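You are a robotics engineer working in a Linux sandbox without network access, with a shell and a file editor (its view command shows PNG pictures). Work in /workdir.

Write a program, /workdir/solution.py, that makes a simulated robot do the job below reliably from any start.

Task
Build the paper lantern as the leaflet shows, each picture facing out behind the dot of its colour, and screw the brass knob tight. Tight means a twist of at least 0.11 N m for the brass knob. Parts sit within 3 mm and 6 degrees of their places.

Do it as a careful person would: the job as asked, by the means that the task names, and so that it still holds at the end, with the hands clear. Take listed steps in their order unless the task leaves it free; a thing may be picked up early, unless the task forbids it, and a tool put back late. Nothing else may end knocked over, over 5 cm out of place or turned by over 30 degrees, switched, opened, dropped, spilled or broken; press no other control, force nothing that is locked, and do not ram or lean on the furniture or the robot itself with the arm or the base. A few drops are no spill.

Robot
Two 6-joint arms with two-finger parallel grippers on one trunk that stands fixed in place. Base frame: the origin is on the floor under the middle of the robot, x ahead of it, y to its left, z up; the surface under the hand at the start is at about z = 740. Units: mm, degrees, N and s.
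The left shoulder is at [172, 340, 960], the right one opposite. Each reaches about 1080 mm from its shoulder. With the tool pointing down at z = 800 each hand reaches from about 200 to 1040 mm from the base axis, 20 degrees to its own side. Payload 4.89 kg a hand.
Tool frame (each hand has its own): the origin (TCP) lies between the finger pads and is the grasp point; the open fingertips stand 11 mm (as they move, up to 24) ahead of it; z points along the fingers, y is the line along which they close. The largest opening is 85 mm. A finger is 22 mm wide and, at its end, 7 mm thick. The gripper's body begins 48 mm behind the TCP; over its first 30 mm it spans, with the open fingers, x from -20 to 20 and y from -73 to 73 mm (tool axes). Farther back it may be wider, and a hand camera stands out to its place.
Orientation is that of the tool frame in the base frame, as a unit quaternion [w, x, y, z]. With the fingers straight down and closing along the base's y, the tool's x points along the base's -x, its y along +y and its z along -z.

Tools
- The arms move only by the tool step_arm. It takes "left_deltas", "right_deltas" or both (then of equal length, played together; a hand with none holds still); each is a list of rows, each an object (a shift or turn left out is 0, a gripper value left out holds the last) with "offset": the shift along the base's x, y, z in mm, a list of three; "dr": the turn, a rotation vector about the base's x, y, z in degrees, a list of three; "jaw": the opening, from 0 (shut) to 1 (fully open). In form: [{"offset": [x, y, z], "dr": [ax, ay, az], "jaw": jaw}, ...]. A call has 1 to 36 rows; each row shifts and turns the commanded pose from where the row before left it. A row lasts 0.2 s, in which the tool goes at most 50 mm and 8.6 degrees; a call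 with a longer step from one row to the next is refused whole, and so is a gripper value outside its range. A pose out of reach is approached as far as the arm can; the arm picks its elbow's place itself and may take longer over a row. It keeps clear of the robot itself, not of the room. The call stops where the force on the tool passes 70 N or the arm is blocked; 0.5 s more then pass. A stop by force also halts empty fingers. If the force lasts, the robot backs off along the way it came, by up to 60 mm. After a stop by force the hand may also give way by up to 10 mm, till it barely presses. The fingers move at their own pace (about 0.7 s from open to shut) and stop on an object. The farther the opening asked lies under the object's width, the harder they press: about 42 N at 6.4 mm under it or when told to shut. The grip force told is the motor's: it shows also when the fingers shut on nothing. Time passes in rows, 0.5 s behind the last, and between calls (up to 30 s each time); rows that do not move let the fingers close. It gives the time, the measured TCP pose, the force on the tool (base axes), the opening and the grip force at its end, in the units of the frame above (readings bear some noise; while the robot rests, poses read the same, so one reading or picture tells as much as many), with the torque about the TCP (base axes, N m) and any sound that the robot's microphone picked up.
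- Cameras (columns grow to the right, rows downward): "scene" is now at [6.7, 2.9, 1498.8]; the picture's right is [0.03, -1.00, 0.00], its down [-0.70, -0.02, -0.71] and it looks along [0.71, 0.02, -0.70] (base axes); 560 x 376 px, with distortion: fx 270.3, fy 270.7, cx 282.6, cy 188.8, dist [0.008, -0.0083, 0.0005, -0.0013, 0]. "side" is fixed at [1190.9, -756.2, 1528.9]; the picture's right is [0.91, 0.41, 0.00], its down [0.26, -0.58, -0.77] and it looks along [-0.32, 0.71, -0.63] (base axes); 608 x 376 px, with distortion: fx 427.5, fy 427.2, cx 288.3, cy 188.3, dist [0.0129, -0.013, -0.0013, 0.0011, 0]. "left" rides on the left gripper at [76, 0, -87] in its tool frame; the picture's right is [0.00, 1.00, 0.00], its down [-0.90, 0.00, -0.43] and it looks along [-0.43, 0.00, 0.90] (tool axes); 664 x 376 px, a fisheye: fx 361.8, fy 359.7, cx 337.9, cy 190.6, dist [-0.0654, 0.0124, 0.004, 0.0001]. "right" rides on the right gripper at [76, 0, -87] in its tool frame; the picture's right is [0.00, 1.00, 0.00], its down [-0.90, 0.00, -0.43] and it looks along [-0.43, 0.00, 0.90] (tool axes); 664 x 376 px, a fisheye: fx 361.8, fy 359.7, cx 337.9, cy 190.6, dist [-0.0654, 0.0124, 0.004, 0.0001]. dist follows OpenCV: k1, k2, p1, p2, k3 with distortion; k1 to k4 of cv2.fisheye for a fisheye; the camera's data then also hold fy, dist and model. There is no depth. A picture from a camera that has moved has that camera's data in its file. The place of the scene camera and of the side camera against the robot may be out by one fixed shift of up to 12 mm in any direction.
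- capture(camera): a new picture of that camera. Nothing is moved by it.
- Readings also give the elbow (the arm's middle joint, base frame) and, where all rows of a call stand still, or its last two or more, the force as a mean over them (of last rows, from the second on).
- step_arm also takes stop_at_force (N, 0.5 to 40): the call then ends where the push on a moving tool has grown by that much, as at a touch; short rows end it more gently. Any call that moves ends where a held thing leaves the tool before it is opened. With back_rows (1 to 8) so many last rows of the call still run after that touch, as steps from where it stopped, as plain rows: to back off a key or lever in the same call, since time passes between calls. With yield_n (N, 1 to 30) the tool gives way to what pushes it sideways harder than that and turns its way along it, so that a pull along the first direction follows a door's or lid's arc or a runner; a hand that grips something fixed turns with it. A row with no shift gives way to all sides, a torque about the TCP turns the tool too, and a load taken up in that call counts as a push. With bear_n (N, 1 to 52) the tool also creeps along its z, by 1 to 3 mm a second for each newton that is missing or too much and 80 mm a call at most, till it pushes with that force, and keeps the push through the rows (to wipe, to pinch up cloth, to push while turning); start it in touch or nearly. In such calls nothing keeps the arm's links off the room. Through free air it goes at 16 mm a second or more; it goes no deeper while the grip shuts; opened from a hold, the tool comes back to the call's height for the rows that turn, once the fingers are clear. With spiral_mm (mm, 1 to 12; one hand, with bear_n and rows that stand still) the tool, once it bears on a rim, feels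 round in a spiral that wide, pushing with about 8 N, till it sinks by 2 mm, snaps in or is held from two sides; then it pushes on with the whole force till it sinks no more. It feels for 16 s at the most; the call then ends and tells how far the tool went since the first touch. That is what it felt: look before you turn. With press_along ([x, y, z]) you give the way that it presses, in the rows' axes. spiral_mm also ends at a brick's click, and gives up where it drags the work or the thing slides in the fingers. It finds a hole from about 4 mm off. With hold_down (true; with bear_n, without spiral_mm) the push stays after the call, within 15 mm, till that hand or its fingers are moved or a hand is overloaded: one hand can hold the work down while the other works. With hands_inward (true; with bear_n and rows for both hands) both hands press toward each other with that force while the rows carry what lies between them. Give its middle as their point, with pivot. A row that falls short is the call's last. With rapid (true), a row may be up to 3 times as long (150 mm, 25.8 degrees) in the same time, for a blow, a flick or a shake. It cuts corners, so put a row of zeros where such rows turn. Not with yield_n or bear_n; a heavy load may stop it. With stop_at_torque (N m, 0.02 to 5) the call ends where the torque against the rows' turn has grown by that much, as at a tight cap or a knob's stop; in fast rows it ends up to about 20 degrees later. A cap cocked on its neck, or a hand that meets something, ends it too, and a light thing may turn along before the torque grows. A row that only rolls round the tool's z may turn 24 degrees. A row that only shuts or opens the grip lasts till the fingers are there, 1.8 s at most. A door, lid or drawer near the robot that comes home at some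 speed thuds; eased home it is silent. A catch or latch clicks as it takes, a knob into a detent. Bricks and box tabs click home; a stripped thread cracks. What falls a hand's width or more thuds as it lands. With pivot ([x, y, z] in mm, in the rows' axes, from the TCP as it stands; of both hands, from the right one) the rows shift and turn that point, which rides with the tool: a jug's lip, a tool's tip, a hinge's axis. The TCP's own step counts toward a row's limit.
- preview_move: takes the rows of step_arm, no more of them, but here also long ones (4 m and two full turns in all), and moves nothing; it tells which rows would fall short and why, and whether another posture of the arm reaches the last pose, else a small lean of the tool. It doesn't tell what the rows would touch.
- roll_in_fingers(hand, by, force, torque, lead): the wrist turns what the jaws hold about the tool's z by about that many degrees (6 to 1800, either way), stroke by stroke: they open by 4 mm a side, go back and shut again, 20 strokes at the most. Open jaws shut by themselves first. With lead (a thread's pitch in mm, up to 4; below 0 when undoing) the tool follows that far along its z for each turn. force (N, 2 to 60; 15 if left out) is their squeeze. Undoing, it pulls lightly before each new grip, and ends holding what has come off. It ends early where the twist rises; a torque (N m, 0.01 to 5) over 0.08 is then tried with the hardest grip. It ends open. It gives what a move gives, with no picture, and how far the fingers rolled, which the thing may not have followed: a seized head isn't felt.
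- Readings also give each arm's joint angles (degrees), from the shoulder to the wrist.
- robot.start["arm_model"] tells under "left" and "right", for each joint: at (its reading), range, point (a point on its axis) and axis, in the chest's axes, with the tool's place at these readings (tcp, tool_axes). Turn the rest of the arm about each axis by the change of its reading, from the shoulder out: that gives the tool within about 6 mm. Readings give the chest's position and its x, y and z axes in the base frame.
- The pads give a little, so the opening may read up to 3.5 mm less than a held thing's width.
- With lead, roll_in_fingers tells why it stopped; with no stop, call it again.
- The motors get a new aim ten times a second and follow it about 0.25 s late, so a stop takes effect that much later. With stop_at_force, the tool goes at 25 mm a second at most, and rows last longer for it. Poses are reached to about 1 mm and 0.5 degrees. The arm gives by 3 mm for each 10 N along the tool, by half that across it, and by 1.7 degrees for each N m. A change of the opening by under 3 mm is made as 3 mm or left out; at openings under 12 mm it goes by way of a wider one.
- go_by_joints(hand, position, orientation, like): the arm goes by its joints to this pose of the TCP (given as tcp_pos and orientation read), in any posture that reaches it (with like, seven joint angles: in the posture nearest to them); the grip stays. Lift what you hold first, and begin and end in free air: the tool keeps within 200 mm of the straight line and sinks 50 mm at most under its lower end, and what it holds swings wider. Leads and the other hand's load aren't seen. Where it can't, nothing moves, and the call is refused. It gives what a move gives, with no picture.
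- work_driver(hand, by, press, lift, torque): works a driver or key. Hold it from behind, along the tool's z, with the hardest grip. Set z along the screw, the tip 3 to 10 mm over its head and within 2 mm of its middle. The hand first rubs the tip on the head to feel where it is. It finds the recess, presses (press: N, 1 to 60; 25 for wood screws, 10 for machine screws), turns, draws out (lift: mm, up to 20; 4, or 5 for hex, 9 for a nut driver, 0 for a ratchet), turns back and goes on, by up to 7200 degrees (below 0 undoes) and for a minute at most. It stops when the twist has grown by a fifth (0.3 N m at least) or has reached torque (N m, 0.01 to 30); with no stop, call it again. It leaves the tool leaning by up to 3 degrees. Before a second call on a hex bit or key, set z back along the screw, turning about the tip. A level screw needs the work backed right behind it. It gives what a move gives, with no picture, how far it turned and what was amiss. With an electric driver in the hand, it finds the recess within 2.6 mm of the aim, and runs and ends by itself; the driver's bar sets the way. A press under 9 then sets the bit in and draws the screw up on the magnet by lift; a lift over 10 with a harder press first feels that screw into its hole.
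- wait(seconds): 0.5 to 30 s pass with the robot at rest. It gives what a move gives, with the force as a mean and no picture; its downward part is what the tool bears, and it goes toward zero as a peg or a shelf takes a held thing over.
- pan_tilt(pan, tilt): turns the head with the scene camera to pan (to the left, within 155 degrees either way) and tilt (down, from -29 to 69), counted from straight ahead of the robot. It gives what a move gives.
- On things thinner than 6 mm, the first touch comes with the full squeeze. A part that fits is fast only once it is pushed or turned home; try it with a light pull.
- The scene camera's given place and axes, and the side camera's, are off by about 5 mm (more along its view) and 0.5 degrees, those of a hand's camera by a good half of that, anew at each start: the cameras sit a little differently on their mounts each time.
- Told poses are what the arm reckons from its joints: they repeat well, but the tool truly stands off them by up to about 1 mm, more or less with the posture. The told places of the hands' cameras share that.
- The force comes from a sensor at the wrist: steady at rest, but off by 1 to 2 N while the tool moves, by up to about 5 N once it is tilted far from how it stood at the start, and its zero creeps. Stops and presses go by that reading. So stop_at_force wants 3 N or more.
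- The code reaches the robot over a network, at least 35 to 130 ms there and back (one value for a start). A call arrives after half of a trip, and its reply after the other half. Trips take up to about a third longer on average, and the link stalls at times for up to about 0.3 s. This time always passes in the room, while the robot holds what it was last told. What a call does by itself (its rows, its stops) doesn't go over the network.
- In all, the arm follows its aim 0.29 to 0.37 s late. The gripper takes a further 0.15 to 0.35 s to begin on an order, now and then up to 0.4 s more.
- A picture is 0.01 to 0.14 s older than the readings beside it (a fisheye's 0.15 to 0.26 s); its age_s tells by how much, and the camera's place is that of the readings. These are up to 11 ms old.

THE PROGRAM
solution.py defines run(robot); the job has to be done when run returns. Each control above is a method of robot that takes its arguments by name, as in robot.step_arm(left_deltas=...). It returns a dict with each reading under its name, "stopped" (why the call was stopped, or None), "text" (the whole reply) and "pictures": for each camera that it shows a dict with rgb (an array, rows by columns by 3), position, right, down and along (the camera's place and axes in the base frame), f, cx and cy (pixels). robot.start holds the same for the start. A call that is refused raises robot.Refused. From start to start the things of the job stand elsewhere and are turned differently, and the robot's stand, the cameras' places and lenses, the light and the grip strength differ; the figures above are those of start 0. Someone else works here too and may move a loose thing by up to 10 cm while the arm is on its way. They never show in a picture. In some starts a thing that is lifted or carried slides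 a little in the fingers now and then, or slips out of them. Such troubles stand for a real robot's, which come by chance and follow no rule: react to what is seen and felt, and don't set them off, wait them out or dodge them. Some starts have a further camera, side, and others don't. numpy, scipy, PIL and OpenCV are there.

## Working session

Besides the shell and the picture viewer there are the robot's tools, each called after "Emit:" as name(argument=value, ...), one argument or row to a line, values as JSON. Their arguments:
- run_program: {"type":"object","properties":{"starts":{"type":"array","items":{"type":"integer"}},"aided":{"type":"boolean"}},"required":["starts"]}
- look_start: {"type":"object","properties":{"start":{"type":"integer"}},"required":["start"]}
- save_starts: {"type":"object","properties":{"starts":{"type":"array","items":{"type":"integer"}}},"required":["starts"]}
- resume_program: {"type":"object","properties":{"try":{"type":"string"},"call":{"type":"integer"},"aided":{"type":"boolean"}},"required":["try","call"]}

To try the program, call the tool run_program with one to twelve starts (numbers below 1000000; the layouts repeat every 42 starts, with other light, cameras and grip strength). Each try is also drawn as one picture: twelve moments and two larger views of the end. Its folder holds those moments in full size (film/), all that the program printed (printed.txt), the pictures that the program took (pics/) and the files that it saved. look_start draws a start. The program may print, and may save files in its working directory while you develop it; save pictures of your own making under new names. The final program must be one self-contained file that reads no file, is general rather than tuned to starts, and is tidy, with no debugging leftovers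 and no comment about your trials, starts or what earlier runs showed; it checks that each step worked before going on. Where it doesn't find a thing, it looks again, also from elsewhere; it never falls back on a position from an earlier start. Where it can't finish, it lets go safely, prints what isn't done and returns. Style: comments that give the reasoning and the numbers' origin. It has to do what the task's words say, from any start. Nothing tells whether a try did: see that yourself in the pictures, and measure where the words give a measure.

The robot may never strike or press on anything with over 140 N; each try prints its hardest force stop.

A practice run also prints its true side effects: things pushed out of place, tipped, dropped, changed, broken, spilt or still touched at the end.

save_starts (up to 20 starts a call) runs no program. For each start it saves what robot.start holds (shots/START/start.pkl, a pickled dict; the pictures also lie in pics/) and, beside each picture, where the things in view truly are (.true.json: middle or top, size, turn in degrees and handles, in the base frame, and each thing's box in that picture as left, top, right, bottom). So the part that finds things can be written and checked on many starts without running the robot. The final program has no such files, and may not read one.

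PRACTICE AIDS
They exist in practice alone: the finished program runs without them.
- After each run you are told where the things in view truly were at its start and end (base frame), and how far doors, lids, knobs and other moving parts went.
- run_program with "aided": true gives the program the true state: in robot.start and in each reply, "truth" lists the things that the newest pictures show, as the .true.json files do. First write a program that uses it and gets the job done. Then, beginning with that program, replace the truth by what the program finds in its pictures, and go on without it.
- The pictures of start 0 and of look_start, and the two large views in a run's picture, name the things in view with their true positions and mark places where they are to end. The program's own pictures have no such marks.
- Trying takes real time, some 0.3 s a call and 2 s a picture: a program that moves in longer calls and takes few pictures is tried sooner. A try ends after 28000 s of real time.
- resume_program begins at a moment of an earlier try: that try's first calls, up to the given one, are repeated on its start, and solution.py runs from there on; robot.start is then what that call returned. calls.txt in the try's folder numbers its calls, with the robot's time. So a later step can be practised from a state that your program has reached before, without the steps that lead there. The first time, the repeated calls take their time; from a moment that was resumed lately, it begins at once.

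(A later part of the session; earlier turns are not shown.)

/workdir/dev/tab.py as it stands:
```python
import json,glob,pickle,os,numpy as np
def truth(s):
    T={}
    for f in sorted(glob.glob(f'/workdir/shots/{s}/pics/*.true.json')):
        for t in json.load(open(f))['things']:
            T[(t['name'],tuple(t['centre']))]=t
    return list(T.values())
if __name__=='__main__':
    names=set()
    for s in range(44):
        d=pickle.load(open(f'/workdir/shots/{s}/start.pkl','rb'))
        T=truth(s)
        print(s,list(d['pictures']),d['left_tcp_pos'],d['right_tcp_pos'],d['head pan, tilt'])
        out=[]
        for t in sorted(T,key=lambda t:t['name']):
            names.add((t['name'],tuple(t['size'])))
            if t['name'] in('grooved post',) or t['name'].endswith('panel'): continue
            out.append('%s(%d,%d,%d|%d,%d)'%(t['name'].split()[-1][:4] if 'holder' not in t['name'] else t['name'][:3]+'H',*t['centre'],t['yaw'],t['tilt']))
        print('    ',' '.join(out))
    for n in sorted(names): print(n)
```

```bash
cd /workdir/dev; cat src/30_vision.py
```

```text
# ----------------------------------------------------------------------------
# Vision: shapes are fitted to the edges in the pictures of the hand cameras
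# ----------------------------------------------------------------------------

CORNERS = np.array(list(itertools.product((-1, 1), repeat=3)), float)
DIRECTIONS = 8
# Measured colours as log(red / green), log(blue / green) and log(green) against the table's: mean and spread.
MATERIALS = {
    "table": ((0.0, 0.01, -0.05), (0.03, 0.035, 0.3)),
    "slate": ((0.13, 0.22, -0.8), (0.04, 0.05, 0.4)),
    "dark wood": ((0.49, -0.08, -0.7), (0.07, 0.11, 0.45)),
    "holder": ((0.39, -0.14, 0.0), (0.04, 0.06, 0.25)),
    "pale wood": ((0.27, -0.08, 0.35), (0.04, 0.05, 0.25)),
    "white": ((0.18, 0.08, 0.45), (0.04, 0.05, 0.2)),
    "glass": ((0.09, 0.12, 0.22), (0.04, 0.05, 0.2)),
    "brass": ((0.35, -0.85, -0.15), (0.09, 0.28, 0.45)),
    "other": ((0.2, 0.0, -0.3), (0.3, 0.4, 0.8)),
}


def finger_blocks(gap):
    """Boxes (pose in the tool frame, half sizes) round the pads and the links behind them."""
    tip, half = fingertip(gap), gap / 2
    return [(shift(0, s * (half + out), tip - back), np.array(size)) for s in (1, -1)
            for out, back, size in ((4, 20, (12, 5, 21)), (12, 43, (15, 12, 20)), (20, 58, (20, 19, 13)))]


class View:
    """A fisheye picture with the camera's pose, and the tool's pose and opening at that time."""

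    def __init__(self, picture, hand):
        self.rgb = np.asarray(picture["rgb"], np.float32)
        self.size = np.array(self.rgb.shape[1::-1])
        self.focal = np.array([picture["f"], picture["fy"]])
        self.centre = np.array([picture["cx"], picture["cy"]])
        self.dist = np.array(picture["dist"], float)
        self.told = shift(*picture["position"])
        u, _, vt = np.linalg.svd(np.array([picture["right"], picture["down"], picture["along"]]).T)
        self.told[:3, :3] = u @ vt
        self.hand, self.tool, self.gap = hand, hand.pose, hand.gap
        self.smooth = cv2.GaussianBlur(self.rgb, (0, 0), 0.7)

    @property
    def pose(self):
        return self.told @ self.hand.camera_error

    @property
    def blocks(self):
        return [(self.tool @ T, half) for T, half in finger_blocks(self.gap)]

    def project(self, points):
        """Pixels of points in the camera's frame."""
        radius = np.hypot(points[..., 0], points[..., 1]) + 1e-9
        angle = np.arctan2(radius, points[..., 2])
        bent = angle * np.polyval([*self.dist[::-1], 1.0], angle ** 2)
        return points[..., :2] * (bent / radius)[..., None] * self.focal + self.centre

    def pixels(self, points):
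        return self.project(apply(inv(self.pose), points))

    def rays(self, pixels):
        flat = (np.asarray(pixels, float) - self.centre) / self.focal
        bent = np.linalg.norm(flat, axis=-1, keepdims=True) + 1e-9
        angle = bent
        for _ in range(6):
            angle = bent / np.polyval([*self.dist[::-1], 1.0], angle ** 2)
        return np.concatenate([flat / bent * np.sin(angle), np.cos(angle)], -1) @ self.pose[:3, :3].T

    def on_level(self, pixels, z):
        rays, eye = self.rays(pixels), self.pose[:3, 3]
        return eye + rays * (z - eye[2]) / np.minimum(rays[..., 2:], -0.05)

    def inside(self, pixels, margin=4):
        return np.all((pixels >= margin) & (pixels <= self.size - 1 - margin), -1)

    def shows(self, points, blocks=()):
        """Which points lie in the picture with no finger or block in front of them."""
        points = np.atleast_2d(points)
        result = self.inside(self.pixels(points))
        result[result] = ~hidden(points[result], self.pose[:3, 3], [*self.blocks, *blocks])
        return result

    def tints(self):
        """Colours against the green table's, which takes out the light and the camera's colour cast."""
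        greenness = self.smooth[..., 1] - self.smooth[..., ::2].max(2)
        table = np.median(self.smooth[greenness >= min(5.0, np.percentile(greenness, 95))], 0)
        red, green, blue = np.log((self.smooth + 6) / (table + 6)).transpose(2, 0, 1)
        return np.stack([red - green, blue - green, green], -1)

    def materials(self):
        """How likely each pixel is to show each material."""
        odds = np.array([np.exp(-0.5 * (((self.tints - np.float32(mean)) / np.float32(spread)) ** 2).sum(2))
                         / np.prod(spread, dtype=np.float32) for mean, spread in MATERIALS.values()])
        return dict(zip(MATERIALS, (odds / (odds.sum(0) + 1e-9)).astype(np.float16)))

    def shares(self, points, materials):
        """How likely each point is to show one of the materials."""
        u, v = np.clip(self.pixels(points) + 0.5, 0, self.size - 1).astype(int).T
        return sum(self.materials[name][v, u].astype(float) for name in materials)

    def edge_maps(self):
        """For each direction, how clearly (0 to 1) an edge with that normal passes near each pixel."""
        level = cv2.blur(self.rgb.mean(2), (5, 5))[..., None] + 30.0
        gx, gy = (cv2.Sobel(self.smooth, cv2.CV_32F, *order) / (8 * level) for order in ((1, 0), (0, 1)))
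        a, b = (gx * gx - gy * gy).sum(2), 2 * (gx * gy).sum(2)
        strength = np.hypot(a, b) + 1e-9
        clear = strength / (strength + 0.05 ** 2)
        maps = []
        for angle in np.arange(DIRECTIONS) * 2 * np.pi / DIRECTIONS:
            match = np.maximum(a * np.cos(angle) + b * np.sin(angle), 0) / strength
            maps.append(cv2.GaussianBlur(clear * match ** 2, (0, 0), 1.0))
        return np.array(maps, np.float16)

    def find_edges(self, pixels, normals, reach):
        """For each pixel, the offset along its normal to the best edge near it, and how clear that is."""
        steps = np.arange(-reach - 1.0, reach + 1.01, 0.5)
        along = normals[:, ::-1] * [1, -1]
        line = pixels[:, None] + steps[:, None] * normals[:, None]
        profile = np.mean([sample(self.smooth, line + k * along[:, None]) for k in (-1.2, 0, 1.2)], 0)
        slope = np.linalg.norm(profile[:, 2:] - profile[:, :-2], axis=-1)
        left, middle, right = slope[:, :-2], slope[:, 1:-1], slope[:, 2:]
        contrast = middle / (profile[:, 2:-2].mean(-1) + 30.0)
        clear = contrast ** 2 / (contrast ** 2 + 0.04 ** 2) * ((middle >= left) & (middle > right))
        offsets = steps[2:-2] + 0.25 * (right - left) / np.maximum(2 * middle - left - right, 1e-6)
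        best = np.argmax(clear * np.exp(-0.5 * (steps[2:-2] / reach) ** 2), 1)[:, None]
        clear = np.take_along_axis(clear, best, 1)[:, 0]
        return np.where(clear > 0, np.take_along_axis(offsets, best, 1)[:, 0], 0.0), clear


def sample(image, pixels):
    pixels = np.asarray(pixels, np.float32)
    return cv2.remap(image, pixels[..., 0], pixels[..., 1], cv2.INTER_CUBIC, borderMode=cv2.BORDER_REPLICATE)


def hidden(points, eye, blocks):
    """Which points have one of the boxes between them and the eye."""
    result, rays = np.zeros(len(points), bool), unit(points - eye)
    for T, half in blocks:
        # Only rays that pass through the ball round a box can meet it.
        middle = T[:3, 3] - eye
        near = np.flatnonzero((rays @ middle) ** 2 > middle @ middle - half @ half)
        if len(near):
            start = (points[near] - T[:3, 3]) @ T[:3, :3]
            way = (eye - points[near]) @ T[:3, :3] + 1e-9
            a, b = (-half - start) / way, (half - start) / way
            result[near] |= np.maximum(np.minimum(a, b).max(1), 0) < np.minimum(np.maximum(a, b).min(1), 1)
    return result


class Shape:
    """Short pieces of edge, each with the normals of the faces that meet in it, and boxes that hide them."""

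    def __init__(self, spacing=3.0):
        self.spacing = spacing
        self.pieces = np.zeros((0, 4, 3))  # middle, span, two normals
        self.sharp = np.zeros(0, bool)
        self.blocks = []

    def line(self, a, b, first, second, sharp=True):
        a, b = np.array(a, float), np.array(b, float)
        count = max(1, round(np.linalg.norm(b - a) / self.spacing))
        pieces = [(a + (k + 0.5) / count * (b - a), (b - a) / count, first, second) for k in range(count)]
        self.pieces = np.concatenate([self.pieces, np.array(pieces, float)])
        self.sharp = np.append(self.sharp, [sharp] * count)
        return self

    def mark(self, corners, normal=UP):
        """A closed outline on a flat face."""
        for a, b in zip(corners, np.roll(corners, 1, 0)):
            self.line(a, b, normal, normal)
        return self

    def box(self, half_x, half_y, low, high, x=0.0, y=0.0):
        middle, half = np.array([x, y, (low + high) / 2]), np.array([half_x, half_y, (high - low) / 2])
        for along, first, second in (np.roll(np.eye(3), k, 0) for k in range(3)):
            for s, t in itertools.product((1, -1), repeat=2):
                edge = middle + (s * first + t * second) * half
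                self.line(edge - along * half, edge + along * half, s * first, t * second)
        return self.block(half_x, half_y, low, high, x, y)

    def block(self, half_x, half_y, low, high, x=0.0, y=0.0):
        # A little smaller than the thing, so that it does not hide the edges on its own surface.
        self.blocks.append((shift(x, y, (low + high) / 2), np.array([half_x, half_y, (high - low) / 2]) - 0.15))
        return self

    def lathe(self, profile, sectors=40):
        """A turned body; the profile (radius, height) runs from the bottom round the outside to the top."""
        profile = np.array(profile, float)
        normals = unit(np.diff(profile, axis=0)[:, ::-1] * [1, -1])
        step = 2 * np.pi / sectors

        def swung(pair, angle):
            return pair[0] * np.cos(angle), pair[0] * np.sin(angle), pair[1]

        for angle in np.arange(sectors) * step:
            for a, b, normal in zip(profile, profile[1:], normals):
                if abs(normal[0]) > 0.1:
                    self.line(swung(a, angle), swung(b, angle), swung(normal, angle - step / 2),
                              swung(normal, angle + step / 2), sharp=False)
            for a, below, above in zip(profile[1:], normals, normals[1:]):
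                self.line(swung(a, angle - step / 2), swung(a, angle + step / 2), swung(below, angle),
                          swung(above, angle), sharp=below @ above < 0.5)
        return self

    def add(self, other, T):
        pieces = other.pieces @ T[:3, :3].T
        pieces[:, 0] += T[:3, 3]
        self.pieces = np.concatenate([self.pieces, pieces])
        self.sharp = np.append(self.sharp, other.sharp)
        self.blocks += [(T @ B, half) for B, half in other.blocks]
        return self

    def outline(self, view, into_camera, blocks=()):
        """The pieces that a view shows: points in the shape's frame, pixels, normals and lengths in the picture."""
        eye = inv(into_camera)[:3, 3]
        front = np.einsum("nkj,nj->nk", self.pieces[:, 2:], eye - self.pieces[:, 0]) > 0
        pieces = self.pieces[(front[:, 0] != front[:, 1]) | (front[:, 0] & self.sharp)]
        from_world = inv(view.pose @ into_camera)
        blocks = self.blocks + [(from_world @ T, half) for T, half in [*view.blocks, *blocks]]
        pixels = view.project(apply(into_camera, pieces[:, 0]))
        keep = view.inside(pixels) & ~hidden(pieces[:, 0], eye, blocks)
        pieces, pixels = pieces[keep], pixels[keep]
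        span = view.project(apply(into_camera, pieces[:, 0] + pieces[:, 1])) - pixels
        return pieces[:, 0], pixels, unit(span[:, ::-1] * [1, -1]), np.linalg.norm(span, axis=1)


def rectangle(half_x, half_y, z, x=0.0, y=0.0):
    return [(x + s * half_x, y + t * half_y, z) for s, t in ((1, 1), (-1, 1), (-1, -1), (1, -1))]


def circle(radius, z, x=0.0, y=0.0, count=16):
    # The corners lie a little outside, so that the middles of the sides lie on the circle.
    radius /= np.cos(np.pi / count)
    return [(x + radius * np.cos(a), y + radius * np.sin(a), z) for a in np.arange(count) * 2 * np.pi / count]


def sweep(shape, views, poses, reach, blocks=(), axes=((1, 0, 0), (0, 1, 0))):
    """Shift each pose by up to reach along the axes; gives the one that lies best on edges, and its score."""
    nearest = min(np.linalg.norm(view.pose[:3, 3] - poses[0][:3, 3]) / view.focal[0] for view in views)
    steps = np.linspace(-reach, reach, 2 * int(reach / (2 * nearest)) + 3)  # about two pixels apart
    grid = np.array(list(itertools.product(steps, repeat=len(axes))), np.float32)
    best = poses[0], 0.0
    for T in poses:
        total, weight = np.zeros(len(grid)), 30.0
        for view in views:
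            points, pixels, normals, lengths = shape.outline(view, inv(view.pose) @ T, blocks)
            chosen = np.random.default_rng(0).permutation(len(points))[:120]
            if len(chosen) < 8:
                continue
            points, pixels, normals, lengths = apply(T, points[chosen]), pixels[chosen], normals[chosen], lengths[chosen]
            slopes = np.array([view.pixels(points + axis) - pixels for axis in axes], np.float32)
            u, v = (np.clip(pixels[:, k].astype(np.float32) + 0.5 + grid @ slopes[..., k], 0, view.size[k] - 1)
                    .astype(np.int32) for k in (0, 1))
            direction = np.round(np.arctan2(normals[:, 1], normals[:, 0]) * DIRECTIONS / np.pi).astype(int)
            total += view.edge_maps[direction % DIRECTIONS, v, u].astype(np.float32) @ lengths
            weight += lengths.sum()
        if total.max() / weight > best[1]:
            best = shift(*grid[total.argmax()] @ np.array(axes)) @ T, total.max() / weight
    return best


def adjust(shape, views, place, spreads, blocks=(), reaches=(3.0, 2.0, 1.5, 1.5)):
    """Find the values for which place(values, view), the shape's pose in the camera's frame, lies on edges.

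    spreads says how far each value may be expected to lie from zero. Also gives
    the share of the visible outline that has an edge on it, and its length in pixels."""
    spreads = np.array(spreads, float)
    values, free = np.zeros(len(spreads)), np.flatnonzero(spreads)
    for reach in reaches:
        rows = [np.zeros((0, len(free) + 3))]
        for view in views:
            points, pixels, normals, lengths = shape.outline(view, place(values, view), blocks)
            if len(points):
                slopes = [((view.project(apply(place(values + 0.05 * np.eye(len(values))[k], view), points))
                            - pixels) * normals).sum(1) / 0.05 for k in free]
                rows.append(np.column_stack([*slopes, *view.find_edges(pixels, normals, reach), lengths]))
        rows = np.concatenate(rows)
        slopes, (offsets, clear, lengths) = rows[:, :-3], rows[:, -3:].T
        change = np.zeros(len(free))
        for scale in np.linspace(0.5 * reach, 0.5, 5):
            # An edge is good to about half a pixel, and its errors hang together over some 8 pixels.
            weights = clear * lengths / (8 * 0.5 ** 2) / (1 + ((offsets - slopes @ change) / scale) ** 2)
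            change = np.linalg.solve(slopes.T * weights @ slopes + np.diag(spreads[free] ** -2),
                                     slopes.T * weights @ offsets - values[free] / spreads[free] ** 2)
        values[free] += change
    on_edge = clear * (np.abs(offsets - slopes @ change) < 1.0)
    return values, on_edge @ lengths / (lengths.sum() + 10.0), lengths.sum()


def small_move(values):
    return shift(*values[:3]) @ turn(*values[3:6])


def refine(shape, views, T, spreads, blocks=(), about=None, **options):
    """Fit a pose, shifting and turning it in its own frame or in the frame `about`; gives pose and support."""
    about = T if about is None else about
    rest = inv(about) @ T
    values, support, _ = adjust(shape, views, lambda values, view: inv(view.pose) @ about @ small_move(values) @ rest,
                                spreads, blocks, **options)
    return about @ small_move(values) @ rest, support
```

```bash
cd /workdir/dev; cat src/40_shapes.py
```

```text
# ----------------------------------------------------------------------------
# The kit. Sizes are measured in close pictures; each origin is the middle of the thing's underside.
# ----------------------------------------------------------------------------

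PITCH = 48.0  # from the lantern's axis to the middle of a side
BASE_TOP = 17.5
DOT = (58.6, 0.0, BASE_TOP + 0.5)
QUARTERS = [turn(z=a) for a in (0, 90, 180, 270)]
POST_SLOTS = [shift(0, y, 7) for y in (-75, -25, 25, 75)]  # in the holder's frame
PANEL_SLOTS = [shift(x, 0, 6) for x in (-54, 54)]
BOARD = shift(0, -21.5, 135) @ turn(x=-30)  # the middle of the leaflet's face on its stand
# A knob on its side rests on collar and bulb, its tip 13 degrees down along x.
KNOB_LYING = shift(z=11.2) @ turn(y=103) @ turn(z=180) @ shift(z=-16.5)


class Kind:
    """What is known of a kind of thing.

    solids (pose, half sizes, round or not) cover it. patches (height over the
    table, materials, distance to the outline) tell how it looks from above when
    it rests there in the pose `rest`; that look repeats after `period` degrees."""

    def __init__(self, name, shape, solids, patches=(), period=90, rest=np.eye(4)):
        self.name, self.shape, self.solids = name, shape, solids
        self.patches, self.period, self.rest = patches, period, rest
        self.radius = max(np.abs(apply(T, CORNERS * half)[:, :2]).max() for T, half, _ in solids)


def cuboid(half_x, half_y, low, high, x=0.0, y=0.0, is_round=False):
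    return shift(x, y, (low + high) / 2), np.array([half_x, half_y, (high - low) / 2]), is_round


def cylinder(radius, low, high):
    return cuboid(radius, radius, low, high, is_round=True)


def oblong(half_x, half_y):
    return lambda x, y: np.maximum(abs(x) - half_x, abs(y) - half_y)


def repeated(shape, turns=QUARTERS):
    return functools.reduce(lambda whole, T: whole.add(shape, T), turns, Shape())


def base_kind():
    shape = repeated(Shape().mark(rectangle(6, 6, BASE_TOP, PITCH, PITCH)).mark(circle(5.55, DOT[2], DOT[0])))
    shape.box(66, 66, 2, BASE_TOP).lathe([(0, BASE_TOP), (23.3, BASE_TOP), (23.3, 25.5), (19.7, 25.5), (19.7, 25)])
    return Kind("base", shape, [cuboid(66, 66, 0, BASE_TOP), cylinder(23.3, 0, 25.5)],
                [(BASE_TOP, ["slate"], oblong(66, 66))])


def leaflet_kind():
    shape = Shape(8.0).add(Shape(8.0).box(210, 1.5, -150, 150, y=1.5), BOARD)
    solids = [(BOARD, np.array([210, 5, 152]), False), cuboid(168, 97, 0, 6), cuboid(125, 55, 0, 110, y=42),
              cuboid(125, 30, 0, 230, y=52)]
    # Only the board's lower edge lies in the same place on the table from wherever it is seen.
    edge = (5, ["white"], lambda x, y: np.where(y < -66, np.maximum(abs(x) - 210, -96 - y), np.inf))
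    return Kind("leaflet", shape, solids, [edge], 360)


def post_kind():
    """Its grooves face along its x and y; tenons stand out at both ends."""
    shape = repeated(Shape().mark([(9, 2.7, 11), (9, 2.7, 121)], (1, 0, 0))
                     .mark([(9, -2.7, 11), (9, -2.7, 121)], (1, 0, 0)), QUARTERS[:2])
    return Kind("post", shape.box(8.9, 8.9, 11, 121), [cuboid(9, 9, 0, 121), cuboid(4.5, 4.5, 121, 130)], period=360)


def panel_kind():
    """Its picture faces along its -y."""
    window = Shape().mark([(36.3, 2.1, 12), (36.3, 2.1, 96), (-36.3, 2.1, 96), (-36.3, 2.1, 12)], (0, 1, 0))
    shape = repeated(window, QUARTERS[::2]).box(42.5, 2.1, 0, 107.6)
    return Kind("panel", shape, [cuboid(42.5, 2.1, 0, 108)], period=360)


def frame_kind():
    side = Shape().mark(rectangle(5, 5, 10.5, PITCH, PITCH)).block(11, 60, 0, 10.5, 49)
    for x, s in ((60, 1), (38, -1)):
        side.line((x, -x, 10.5), (x, x, 10.5), UP, (s, 0, 0)).line((x, -x, 0), (x, x, 0), -UP, (s, 0, 0))
    return Kind("frame", repeated(side), [(T @ shift(49, 0, 5.5), np.array([11, 60, 5.5]), False) for T in QUARTERS],
                [(10.5, ["dark wood"], lambda x, y: abs(np.maximum(abs(x), abs(y)) - 49) - 11)])


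def lid_kind():
    slots = Shape()
    for x in (22, 28, 34):
        slots.mark(rectangle(1.15, 14, 12, x))
    shape = repeated(slots).box(42, 42, 7.3, 12).box(13, 13, 12, 25).lathe([(2.9, 25), (2.9, 34), (0, 34)], 12)
    return Kind("lid", shape, [cuboid(42, 42, 0, 12), cuboid(13, 13, 12, 25), cylinder(3, 25, 35)],
                [(12, ["pale wood"], oblong(42, 42))])


def knob_kind(rest, period):
    shape = repeated(Shape().block(8.7, 8.7, 0, 12).block(5.5, 5.5, 18, 26), [np.eye(4), turn(z=45)])
    shape.add(Shape(2.0).lathe([(0, 0), (12.4, 0), (12.4, 12), (4.5, 12), (4.8, 14), (8.6, 18), (10.2, 21),
                                (9.3, 24), (7.7, 27), (4, 30), (0, 33)], 28), np.eye(4))
    return Kind("knob", shape, [cylinder(12.4, 0, 12), cylinder(10, 12, 33)],
                [(12, ["brass"], lambda x, y: np.hypot(x, y) - 13)], period, rest)


BASE, LEAFLET, POST, PANEL, FRAME, LID = (make() for make in (base_kind, leaflet_kind, post_kind, panel_kind,
                                                              frame_kind, lid_kind))
KNOB, LYING_KNOB = knob_kind(np.eye(4), 0), knob_kind(KNOB_LYING, 360)
CANDLE = Kind("candle", Shape().lathe([(0, 0), (19, 0), (19, 32), (0, 32)]).block(13, 13, 0, 32),
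              [cylinder(19, 0, 32), cylinder(4, 32, 50)], [(32, ["white"], lambda x, y: np.hypot(x, y) - 19)], 0)
CHIMNEY = Kind("chimney", Shape().lathe([(24.2, 0), (27.5, 0), (27.5, 66), (24.2, 66), (24.2, 65)]),
               [cylinder(27.5, 0, 66)], [(66, ["glass", "white"], lambda x, y: abs(np.hypot(x, y) - 25.8) - 2.5)], 0)
POST_HOLDER = Kind("post holder", Shape().box(22.3, 101, 0, 15.2), [cuboid(22.3, 101, 0, 15.2)],
                   [(15, ["holder", "pale wood", "dark wood"], oblong(22, 101)),
                    (110, ["dark wood"], lambda x, y: np.maximum(abs(x), abs(abs(abs(y) - 50) - 25)) - 9)], 180)
PANEL_HOLDER = Kind("panel holder", Shape().box(109, 24.2, 0, 25.5), [cuboid(109, 24.2, 0, 25.5)],
                    [(25.5, ["holder", "pale wood"], oblong(109, 24))], 180)


# ----------------------------------------------------------------------------
# Finding things on the table
# ----------------------------------------------------------------------------

CELL = 3.0
TABLE_AREA = (200, 1350, -700, 700)  # what the hands can reach, and the leaflet behind it


def likely_places(kind, views, blocks, area, count):
    """The places where the pictures, laid out on the table, best match the kind's patches of colour."""
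    x, y = np.meshgrid(np.arange(*area[:2], CELL), np.arange(*area[2:], CELL), indexing="ij")
    plans = []
    for z, materials, _ in kind.patches:
        points = np.stack([x.ravel(), y.ravel(), np.full(x.size, TABLE + z)], -1)
        total, number = np.zeros(x.size), np.full(x.size, 0.15)
        for view in views:
            seen = view.shows(points, blocks)
            total[seen] += view.shares(points[seen], materials)
            number[seen] += 1
        plans.append((total / number).reshape(x.shape).astype(np.float32))
    cells = int(1.42 * kind.radius / CELL) + 6
    across = CELL * (np.mgrid[-cells:cells + 1, -cells:cells + 1].transpose(1, 2, 0) @ np.eye(2, 3))
    yaws = np.arange(0, kind.period, 4.0) if kind.radius > 35 else [0.0]
    scores = np.zeros((len(yaws), *x.shape), np.float32)
    for k, yaw in enumerate(yaws):
        for plan, (_, _, distance) in zip(plans, kind.patches):
            gap = distance(*apply(turn(z=-yaw), across).transpose(2, 0, 1)[:2])
            inside, around = gap < 0, (gap > 4) & (gap < 14)
            scores[k] += cv2.filter2D(plan, -1, inside / inside.sum() - around / around.sum()) / len(plans)
    best, places = scores.max(0), []
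    for _ in range(count):
        i, j = np.unravel_index(best.argmax(), best.shape)
        places.append((standing(x[i, j], y[i, j], TABLE, yaws[scores[:, i, j].argmax()]), best[i, j]))
        best[np.hypot(x - x[i, j], y - y[i, j]) < max(0.5 * kind.radius, 20)] = -1
    return places


def settle(kind, views, T, reach, turns, blocks):
    """From a rough place on the table (before the kind's rest pose) to the fitted pose and its support."""
    views = [view for view in views if view.inside(view.pixels(T[:3, 3]), -150)]
    if not views:
        return T @ kind.rest, 0.0
    pose, _ = sweep(kind.shape, views, [T @ turn(z=a) @ kind.rest for a in turns], reach, blocks)
    return refine(kind.shape, views, pose, [3, 3, 0, 0, 0, 3 * (kind.period > 0)], blocks, pose @ inv(kind.rest))


def find(kind, views, blocks=(), area=TABLE_AREA):
    """The pose at which colours and edges speak most for a thing of this kind, and how much (0 to 1)."""
    turns = [0] if not kind.period else range(0, 360, 15) if kind.radius < 35 else (-3, -1.5, 0, 1.5, 3)
    places = likely_places(kind, views, blocks, area, 5)
    best = places[0][0], 0.0
    for T, colour in places:
        if colour > max(best[1], 0.08):
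            pose, support = settle(kind, views, T, 6 + 0.12 * kind.radius, turns, blocks)
            best = max(best, (pose, colour * support), key=lambda option: option[1])
    return best
```

```bash
cd /workdir/dev; cat src/50_bench.py
```

```text
# ----------------------------------------------------------------------------
# The hands, and what is known to stand on the table
# ----------------------------------------------------------------------------

OPEN = 85.0
LOW_THINGS = TABLE + 55  # free travel stays above this, so a small part that was moved unseen is not hit


class Lost(Trouble):
    """A part is not in the fingers, or not where it was last seen."""


class Hand:
    """An arm with its gripper and camera, and their latest readings."""

    def __init__(self, robot, name):
        self.robot, self.name, self.arm = robot, name, Arm(name)
        self.camera_error = np.eye(4)
        self.parking = shift(330, 430 * self.arm.side, 1130) @ fingers_down()  # high up beside the trunk
        self.load, self.grip = None, None  # the thing in the fingers, and the tool's pose in its frame
        self.read(robot.start)

    def read(self, reply):
        w, x, y, z = reply[f"{self.name}_orientation"]
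        self.pose = shift(*reply[f"{self.name}_tcp_pos"])
        self.pose[:3, :3] = Rotation.from_quat([x, y, z, w]).as_matrix()
        self.joints = np.delete(reply[f"{self.name}_joint angles"], 2)
        self.gap = reply[f"{self.name}_finger_gap"]
        self.torque = np.array(reply[f"{self.name}_wrist_torque"])

    def play(self, rows, **options):
        """Run rows in calls of the greatest length; gives why they were stopped, or None."""
        for first in range(0, len(rows), 36):
            reply = self.robot.step_arm(**{f"{self.name}_deltas": rows[first:first + 36]}, **options)
            self.read(reply)
            # The pads give by up to 3.5 mm.
            if self.load and self.gap < self.load.kind.width - min(4.0, self.load.kind.width / 2):
                thing, self.load = self.load, None
                raise Lost(f"the {thing.name} has left the fingers")
            if reply["stopped"]:
                return reply["stopped"]
        return None

    def rows(self, poses, step=45.0, angle=8.0):
        """Rows that lead through the poses; they start from the measured pose, which takes out its error."""
        rows = []
        for A, B in zip([self.pose, *poses], poses):
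            count = int(max(np.divide(apart(A, B), (step, angle)))) + 1
            rows += [{"offset": list((B[:3, 3] - A[:3, 3]) / count), "dr": list(rotvec(B @ inv(A)) / count)}
                     for _ in range(count)]
        return rows

    def move(self, *poses, step=45.0, opening=None):
        """Go through free air, and come to rest for a picture."""
        rows = self.rows(poses, step) + [{}, {}]
        if opening is not None:
            rows[0]["jaw"] = opening / OPEN
        stopped = self.play(rows)
        if stopped or apart(self.pose, poses[-1])[0] > 12:
            raise Trouble(f"the {self.name} arm did not get through: {stopped}")

    def feel(self, T, step, force):
        """Go straight to a pose unless something is touched; gives whether it was."""
        return bool(self.play(self.rows([T], step, 2.0) + [{}], stop_at_force=force))

    def rise(self, by):
        self.move(shift(z=by) @ self.pose, step=12)

    def jaw(self, opening):
        self.play([{"jaw": opening / OPEN}])

    def look(self):
        return View(self.robot.capture(camera=self.name)["pictures"][self.name], self)

    def balls(self, opening=0.0):
        balls = [hand_balls(max(self.gap, opening))]
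        for T, half, _ in self.load.kind.solids if self.load else ():
            filling = box_balls(half)
            balls.append(np.c_[apply(inv(self.grip) @ T, filling[:, :3]), filling[:, 3]])
        return np.concatenate(balls)


class Thing:
    def __init__(self, kind, pose, name=None):
        self.kind, self.pose, self.name = kind, pose, name or kind.name

    @property
    def solids(self):
        return [(self.pose @ T, half, is_round) for T, half, is_round in self.kind.solids]

    @property
    def blocks(self):
        return [(self.pose @ T, half) for T, half in self.kind.shape.blocks]

    @property
    def heights(self):
        """Its lowest and its highest point."""
        z = [apply(T, CORNERS * half)[:, 2] for T, half, _ in self.solids]
        return np.min(z), np.max(z)


def slab(top):
    return cuboid(750, 900, 0, top, x=950)


def aimed(point, distance, heading, lean, sideways=0.0):
    """The tool pose from which the camera sees a point at that distance, in the middle or so far aside."""
    T = fingers_down(heading, lean)
    return shift(*point - apply(T @ CAMERA_MOUNT @ turn(y=sideways), (0, 0, distance))) @ T


class Bench:
    """The two hands and the things round them. One hand works while the other is parked."""

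    def __init__(self, robot):
        self.hands = [Hand(robot, "left"), Hand(robot, "right")]
        self.things = []
        self.walls = []
        self.unknown = []  # solids that stand for what has not been looked at yet
        self.views = []  # the pictures of the table as it was found

    def all(self, *kinds):
        return [thing for thing in self.things if thing.kind in kinds]

    def blocks(self, *without):
        return [block for thing in self.things if thing not in without for block in thing.blocks]

    def room(self, hand, *without, floor=TABLE - 1.5):
        other = self.hands[hand is self.hands[0]]
        solids = [solid for thing in self.things if thing not in without for solid in thing.solids]
        return Room([slab(floor), *self.walls, *self.unknown, *solids],
                    other.arm.balls(other.arm.joints(other.parking), hand_balls(OPEN))[0])

    def way(self, hand, T, opening=0.0):
        """Tool poses along a free way to T, or None."""
        goal = hand.arm.joints(T, slack=2.0)
        room = self.room(hand, hand.load, floor=LOW_THINGS)
        corners = None if goal is None else find_path(hand.arm, hand.joints, goal, hand.balls(opening), room)
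        if corners is None:
            return None
        poses = []
        for a, b in zip([hand.joints, *corners], corners):
            distance, angle = apart(*hand.arm.forward([a, b])[0])
            count = int(max(np.abs(b - a).max() / 7, distance / 38, angle / 7)) + 2
            poses += list(hand.arm.forward(np.linspace(a, b, count))[0][1:])
        return poses[:-1] + [T]

    def park(self, hand):
        if apart(hand.pose, hand.parking)[0] > 20:
            way = self.way(hand, hand.parking)
            if way is None:
                raise Trouble(f"the {hand.name} arm finds no free way back")
            hand.move(*way)

    def travel(self, hand, T, opening=None):
        """Take a hand to a pose round all that is known; gives whether there was a way."""
        self.park(self.hands[hand is self.hands[0]])
        way = self.way(hand, T, opening or 0.0)
        if way:
            hand.move(*way, opening=opening)
        return bool(way)

    def viewpoints(self, hand, poses):
        """Those of the poses that the open hand reaches with room to spare."""
        reached = [(T, q) for T in poses for q in [hand.arm.joints(T)] if q is not None]
        if not reached:
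            return []
        balls = hand.arm.balls([q for _, q in reached], hand_balls(OPEN))
        gaps = self.room(hand, floor=LOW_THINGS).clearance(balls)
        return [T for (T, _), gap in zip(reached, gaps) if gap > 22]

    def look_at(self, points, normals, distance, *without, tried=()):
        """A picture from where the most of these surface points show most squarely, and not as in those tried."""
        blocks, options = self.blocks(*without), []
        poses = [aimed(points.mean(0), *aim) for aim in itertools.product(
            (distance, 1.3 * distance), range(0, 360, 20), (-40, -25, -10, 5, 20, 35), (-20, 0, 20))]
        for hand in self.hands:
            for T in self.viewpoints(hand, poses):
                camera = T @ CAMERA_MOUNT
                if all(np.linalg.norm(view.pose[:3, 3] - camera[:3, 3]) > 70 for view in tried):
                    x, y, z = apply(inv(camera), points).T
                    # The picture spans about 50 degrees to each side and 29 up and down.
                    seen = (abs(x) < z) & (abs(y) < 0.48 * z) & ~hidden(
                        points, camera[:3, 3], blocks + [(T @ B, half) for B, half in finger_blocks(OPEN)])
                    facing = np.clip((unit(camera[:3, 3] - points) * normals).sum(1), 0, 0.7)
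                    effort = 1 + apart(hand.pose, T)[0] / 4000 + apart(hand.pose, T)[1] / 1000
                    options.append((np.sum(seen * facing / np.sqrt(abs(z))) / effort, hand, T))
        for _, hand, T in sorted(options, key=lambda option: -option[0])[:20]:
            if self.travel(hand, T, OPEN):
                return hand.look()
        raise Trouble("no camera can be brought to look at " + str(np.round(points.mean(0))))
```

```bash
cd /workdir/dev; cat src/60_grips.py; cat t_plan.py
```

```text
# ----------------------------------------------------------------------------
# Choosing a hand and a grip
# ----------------------------------------------------------------------------

Grip = collections.namedtuple("Grip", "pose cost blind")
Plan = collections.namedtuple("Plan", "cost hand grip goal")
NO_PLAN = Plan(np.inf, None, None, None)
ROUND, SQUARE = range(0, 360, 20), range(0, 360, 90)


def pinch(width, low, heading, lean):
    """The tool's pose in a thing's frame, with the pads over its axis and their lowest corner at the height low."""
    back = 9.0  # the pads bear this far behind the tips
    height = low + back * np.cos(np.radians(lean)) + 11 * abs(np.sin(np.radians(lean)))
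    return shift(z=height) @ fingers_down(heading, lean) @ shift(z=back - fingertip(width))


def handle(kind, width, squeeze, spare, low, headings, most_lean, spots=((np.eye(4), 0),)):
    """The jaws shut to squeeze under the thing's width and open to spare over it.

    A lean buys reach at some cost. Leaning back hides the thing's lower end
    from the camera, which costs more where it has to be fitted in."""
    kind.width, kind.shut, kind.opening = width, max(width - squeeze, 0), width + spare
    kind.grips = [Grip(spot @ pinch(width, low, heading, lean), cost + (lean / 20) ** 2, (min(lean, 0) / 10) ** 2)
                  for spot, cost in spots for heading in headings for lean in range(-most_lean, most_lean + 1, 5)]


# The fingers stay above the candle's ring; they take posts and panels by their upper ends,
# the frame by one bar, the lid by its boss and the knob by its collar.
handle(CANDLE, 38, 6, 24, 12, ROUND, 50)
handle(CHIMNEY, 55, 5, 24, 38, ROUND, 50)
handle(POST, 18, 8, 13, 93, SQUARE, 45)
handle(PANEL, 4.2, 5, 16, 86, (0, 180), 60, [(shift(x), abs(x) / 20) for x in (0, -12, 12)])
handle(FRAME, 22, 8, 20, 1.5, (0, 180), 45, [(T @ shift(x, 49), abs(x) / 20) for T in QUARTERS for x in (0, -22, 22)])
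handle(LID, 26, 8, 20, 13.5, SQUARE, 50)
handle(KNOB, 24.8, 8, 18, 2, ROUND, 35)
handle(LYING_KNOB, 24.8, 8, 18, 2, (), 0)
# On its side the knob is taken from over its tip, with the fingertips 6 mm past its axis. The
# least angle to that axis, 68 degrees, leaves the fingers' corners 1 mm over the table.
LYING_KNOB.grips = [Grip(shift(-6, 0, 7) @ fingers_down(0, -angle) @ shift(z=-fingertip(24.8)), abs(angle - 103) / 30,
                         (angle - 68) / 6) for angle in range(68, 135, 5)]


def strain(hand, room, poses, opening):
    """What it costs to stand at these poses with that opening: near the joints' ends, or near other things."""
    joints = [hand.arm.joints(T) for T in poses]
    if any(q is None for q in joints):
        return np.inf
    balls = hand.arm.balls(joints, hand_balls(opening))
    balls[..., 3] += 0.25 * np.maximum(balls[..., 3] - 16, 0)  # more room for the links than for the fingers
    gap = room.clearance(balls).min()
    spare = np.minimum(joints - JOINT_LOW, JOINT_HIGH - joints).min()
    return np.inf if gap < 1 else 6 / gap + 3 * max(1 - spare / 20, 0) ** 2 + abs(joints[0][5]) / 300


def headroom(thing, grip, entry=0.0):
    """How far the tool rises to take its open fingers, or the thing, clear of the place where the thing rests."""
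    tips = apply(thing.pose @ grip, [(x, 0, fingertip(thing.kind.opening)) for x in (-11, 11)])[:, 2].min()
    low, high = thing.heights
    return max(high + 14 - tips, LOW_THINGS + 8 - min(low, tips), entry + 8)


class Planner:
    """Plans for one thing among the others as they stand; each tool pose is judged only once."""

    def __init__(self, bench, thing):
        self.kind, self.known = thing.kind, {}
        self.rooms = {hand: bench.room(hand, thing) for hand in bench.hands}
        self.grips = sorted(thing.kind.grips, key=lambda grip: grip.cost)

    def cost_at(self, hand, pose, grip, entry):
        tool = pose @ grip
        key = hand, entry, *np.round(tool[:3], 2).ravel()
            self.known[key] = np.inf
            if hand.arm.joints(tool) is not None:
                rise = headroom(Thing(self.kind, pose), grip, entry)
                line = [shift(z=z) @ tool for z in (0, rise, rise / 2, 12)]
                self.known[key] = strain(hand, self.rooms[hand], line, self.kind.opening)

    def plan(self, start, goals, entry=0.0, most=np.inf):
        """The least costly hand, grip and goal for a straight lift and a straight descent."""
        best = NO_PLAN
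        for (grip, cost, blind), hand in itertools.product(self.grips, self.rooms):
            cost += blind * (entry > 0)
            if cost < most:
                cost += self.cost_at(hand, start, grip, 0.0)
            for goal in goals:
                if cost < most and cost + self.cost_at(hand, goal, grip, entry) < most:
                    best = Plan(cost + self.cost_at(hand, goal, grip, entry), hand, grip, goal)
                    most = best.cost
        return best


def variants(kind, pose):
    """The poses in which a thing of this kind looks the same."""
    upright = kind is LYING_KNOB and tilt_of(pose) < 45
    return [shift(*pose[:3, 3]) @ turn(z=a) @ shift(*-pose[:3, 3]) @ pose
            for a in range(0, 360, 20 if upright else kind.period or 20)]


def stopovers(bench, thing):
    """Places to put a thing down so as to take it anew: free slots of its holder's kind, or free spots of table."""
    if thing.kind in (POST, PANEL):
        holder, slots, turns = ((POST_HOLDER, POST_SLOTS, QUARTERS) if thing.kind is POST
                                else (PANEL_HOLDER, PANEL_SLOTS, QUARTERS[::2]))
        places = [rack.pose @ slot for rack in bench.all(holder) for slot in slots]
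        return [T @ quarter for T in places for quarter in turns if all(
            apart(T, other.pose)[0] > 20 for other in bench.all(thing.kind) if other is not thing)]
    spots = np.array([(x, y, TABLE + 10) for x in range(450, 851, 25) for y in range(-450, 451, 25)], float)
    balls = np.c_[spots, np.zeros(len(spots))][:, None]
    gaps = bench.room(bench.hands[0], thing, floor=0).clearance(balls) - 1.42 * thing.kind.radius
    # Roomy spots at an easy distance from the robot come first, and among those the nearer ones.
    merit = (np.minimum(gaps, 110) - 0.3 * abs(spots[:, 0] - 650)
             - 0.05 * np.linalg.norm(spots - thing.pose[:3, 3], axis=1))
    places = []
    while len(places) < 6 and merit[gaps > 30].max(initial=-np.inf) > -np.inf:
        spot = spots[np.where(gaps > 30, merit, -np.inf).argmax()]
        places.append(spot)
        merit[np.linalg.norm(spots - spot, axis=1) < 120] = -np.inf
    return [standing(x, y, TABLE, yaw) @ thing.kind.rest for x, y, _ in places
            for yaw in range(0, thing.kind.period or 1, 45)]


def choose(bench, thing, seat, entry, later=()):
    """The plan for a thing's next move: to its seat, or to a stopover where that makes it much easier.

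    later holds the things that will stand in the lantern by the time this one goes in."""
    now = Planner(bench, thing)
    bench.things += later
    then, places = Planner(bench, thing), stopovers(bench, thing)
    del bench.things[len(bench.things) - len(later):]
    goals = variants(thing.kind, seat)
    best = then.plan(thing.pose, goals, entry)
    most = best.cost - 6  # a second pick is worth as much as a lean of 50 degrees
    for place in places:
        second = then.plan(place, goals, entry, most)
        if second.hand:
            first = now.plan(thing.pose, variants(thing.kind, place), 0.0, most - second.cost)
            if first.hand:
                best, most = first, first.cost + second.cost - 0.5
    return best
exec(open('/workdir/dev/vdev.py').read())
from tab import truth
import json
class FR: pass
BASES=json.load(open('/workdir/dev/bases.json'))
def world(s):
    fr=FR(); fr.start=pickle.load(open(f'/workdir/shots/{s}/start.pkl','rb')); b=Bench(fr)
    for t in truth(s):
        for k,K in KINDS.items():
            if t['name'].endswith(k) and 'holder' not in k and k!='base': b.things.append(Thing(K,true_pose(t),t['name']))
    P=np.array([t.pose[:3,3] for t in b.all(POST)]); d=np.linalg.svd(P-P.mean(0))[2][0]
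    b.things.append(Thing(POST_HOLDER,standing(*P.mean(0)[:2],TABLE,np.degrees(np.arctan2(d[1],d[0]))-90)))
    for t in b.all(PANEL):
        if 'red' in t.name or 'green' in t.name: b.things.append(Thing(PANEL_HOLDER,t.pose@shift(54,0,-6)))
    x,y=BASES[str(s)]; B=standing(x,y,TABLE,90 if P[0,1]>y else -90); b.things.append(Thing(BASE,B))
    if not b.all(LEAFLET): b.things.append(Thing(LEAFLET,B@shift(0,360,0)))
    b.walls=[(B@shift(800,0,0),np.array([100,900,900]),False)]
    for h in b.hands: h.pose=h.parking; h.joints=h.arm.joints(h.pose); h.gap=85
    return b,B
def tell(p):
    return '--' if p.hand is None else '%s%d(%.0f)'%(p.hand.name[0],round(np.degrees(np.arcsin(-p.grip[2,0]))),p.cost)
if __name__=='__main__':
    for s in (map(int,sys.argv[1:]) if sys.argv[1:] else range(42)):
        b,B=world(s); out=[]; t0=time.time()
        sockets=sorted([B@q@shift(-48,-48,7) for q in QUARTERS],key=lambda T:-T[0,3])
        sides={c:B@turn(z=a)@shift(0,-48,17.7) for c,a in (('green',180),('purple',270),('red',90),('yellow',0))}
        ghost=[Thing(POST,S) for S in sockets]+[Thing(PANEL,S) for S in sides.values()]
        late=[(FRAME,B@shift(z=128),9),(LID,B@shift(z=132),7),(LYING_KNOB,B@shift(z=163),4)]
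        for K,S,e in late:
            t=b.all(K)[0]; p=choose(b,t,S,e,list(ghost))
            if p.hand and apart(p.goal,S)[0]>5: out.append('[%s %s]'%(K.name,tell(p))); t.pose=p.goal
            ghost.append(Thing(K,S))
        def do(t,S,entry):
            o=[]
            for k in range(3):
                p=choose(b,t,S,entry); o.append(tell(p)); t.pose=S if p.hand is None else p.goal
                if apart(t.pose,S)[0]<5: break
            out.append('>'.join(o))
        do(b.all(CANDLE)[0],B@shift(z=18),8); do(b.all(CHIMNEY)[0],B@shift(z=18),8); out.append('|')
        posts=b.all(POST)
        for S in sockets:
            t=min(posts,key=lambda t:Planner(b,t).plan(t.pose,[S],11).cost); do(t,S,11); posts.remove(t)
        out.append('|')
        for c,S in sides.items(): do([t for t in b.all(PANEL) if c in t.name][0],S,120)
        out.append('|')
        for K,S,e in late: do(b.all(K)[0],S,e)
        print(s,'%d,%d'%tuple(B[:2,3]),' '.join(out),'%.0fs'%(time.time()-t0),flush=True)
```

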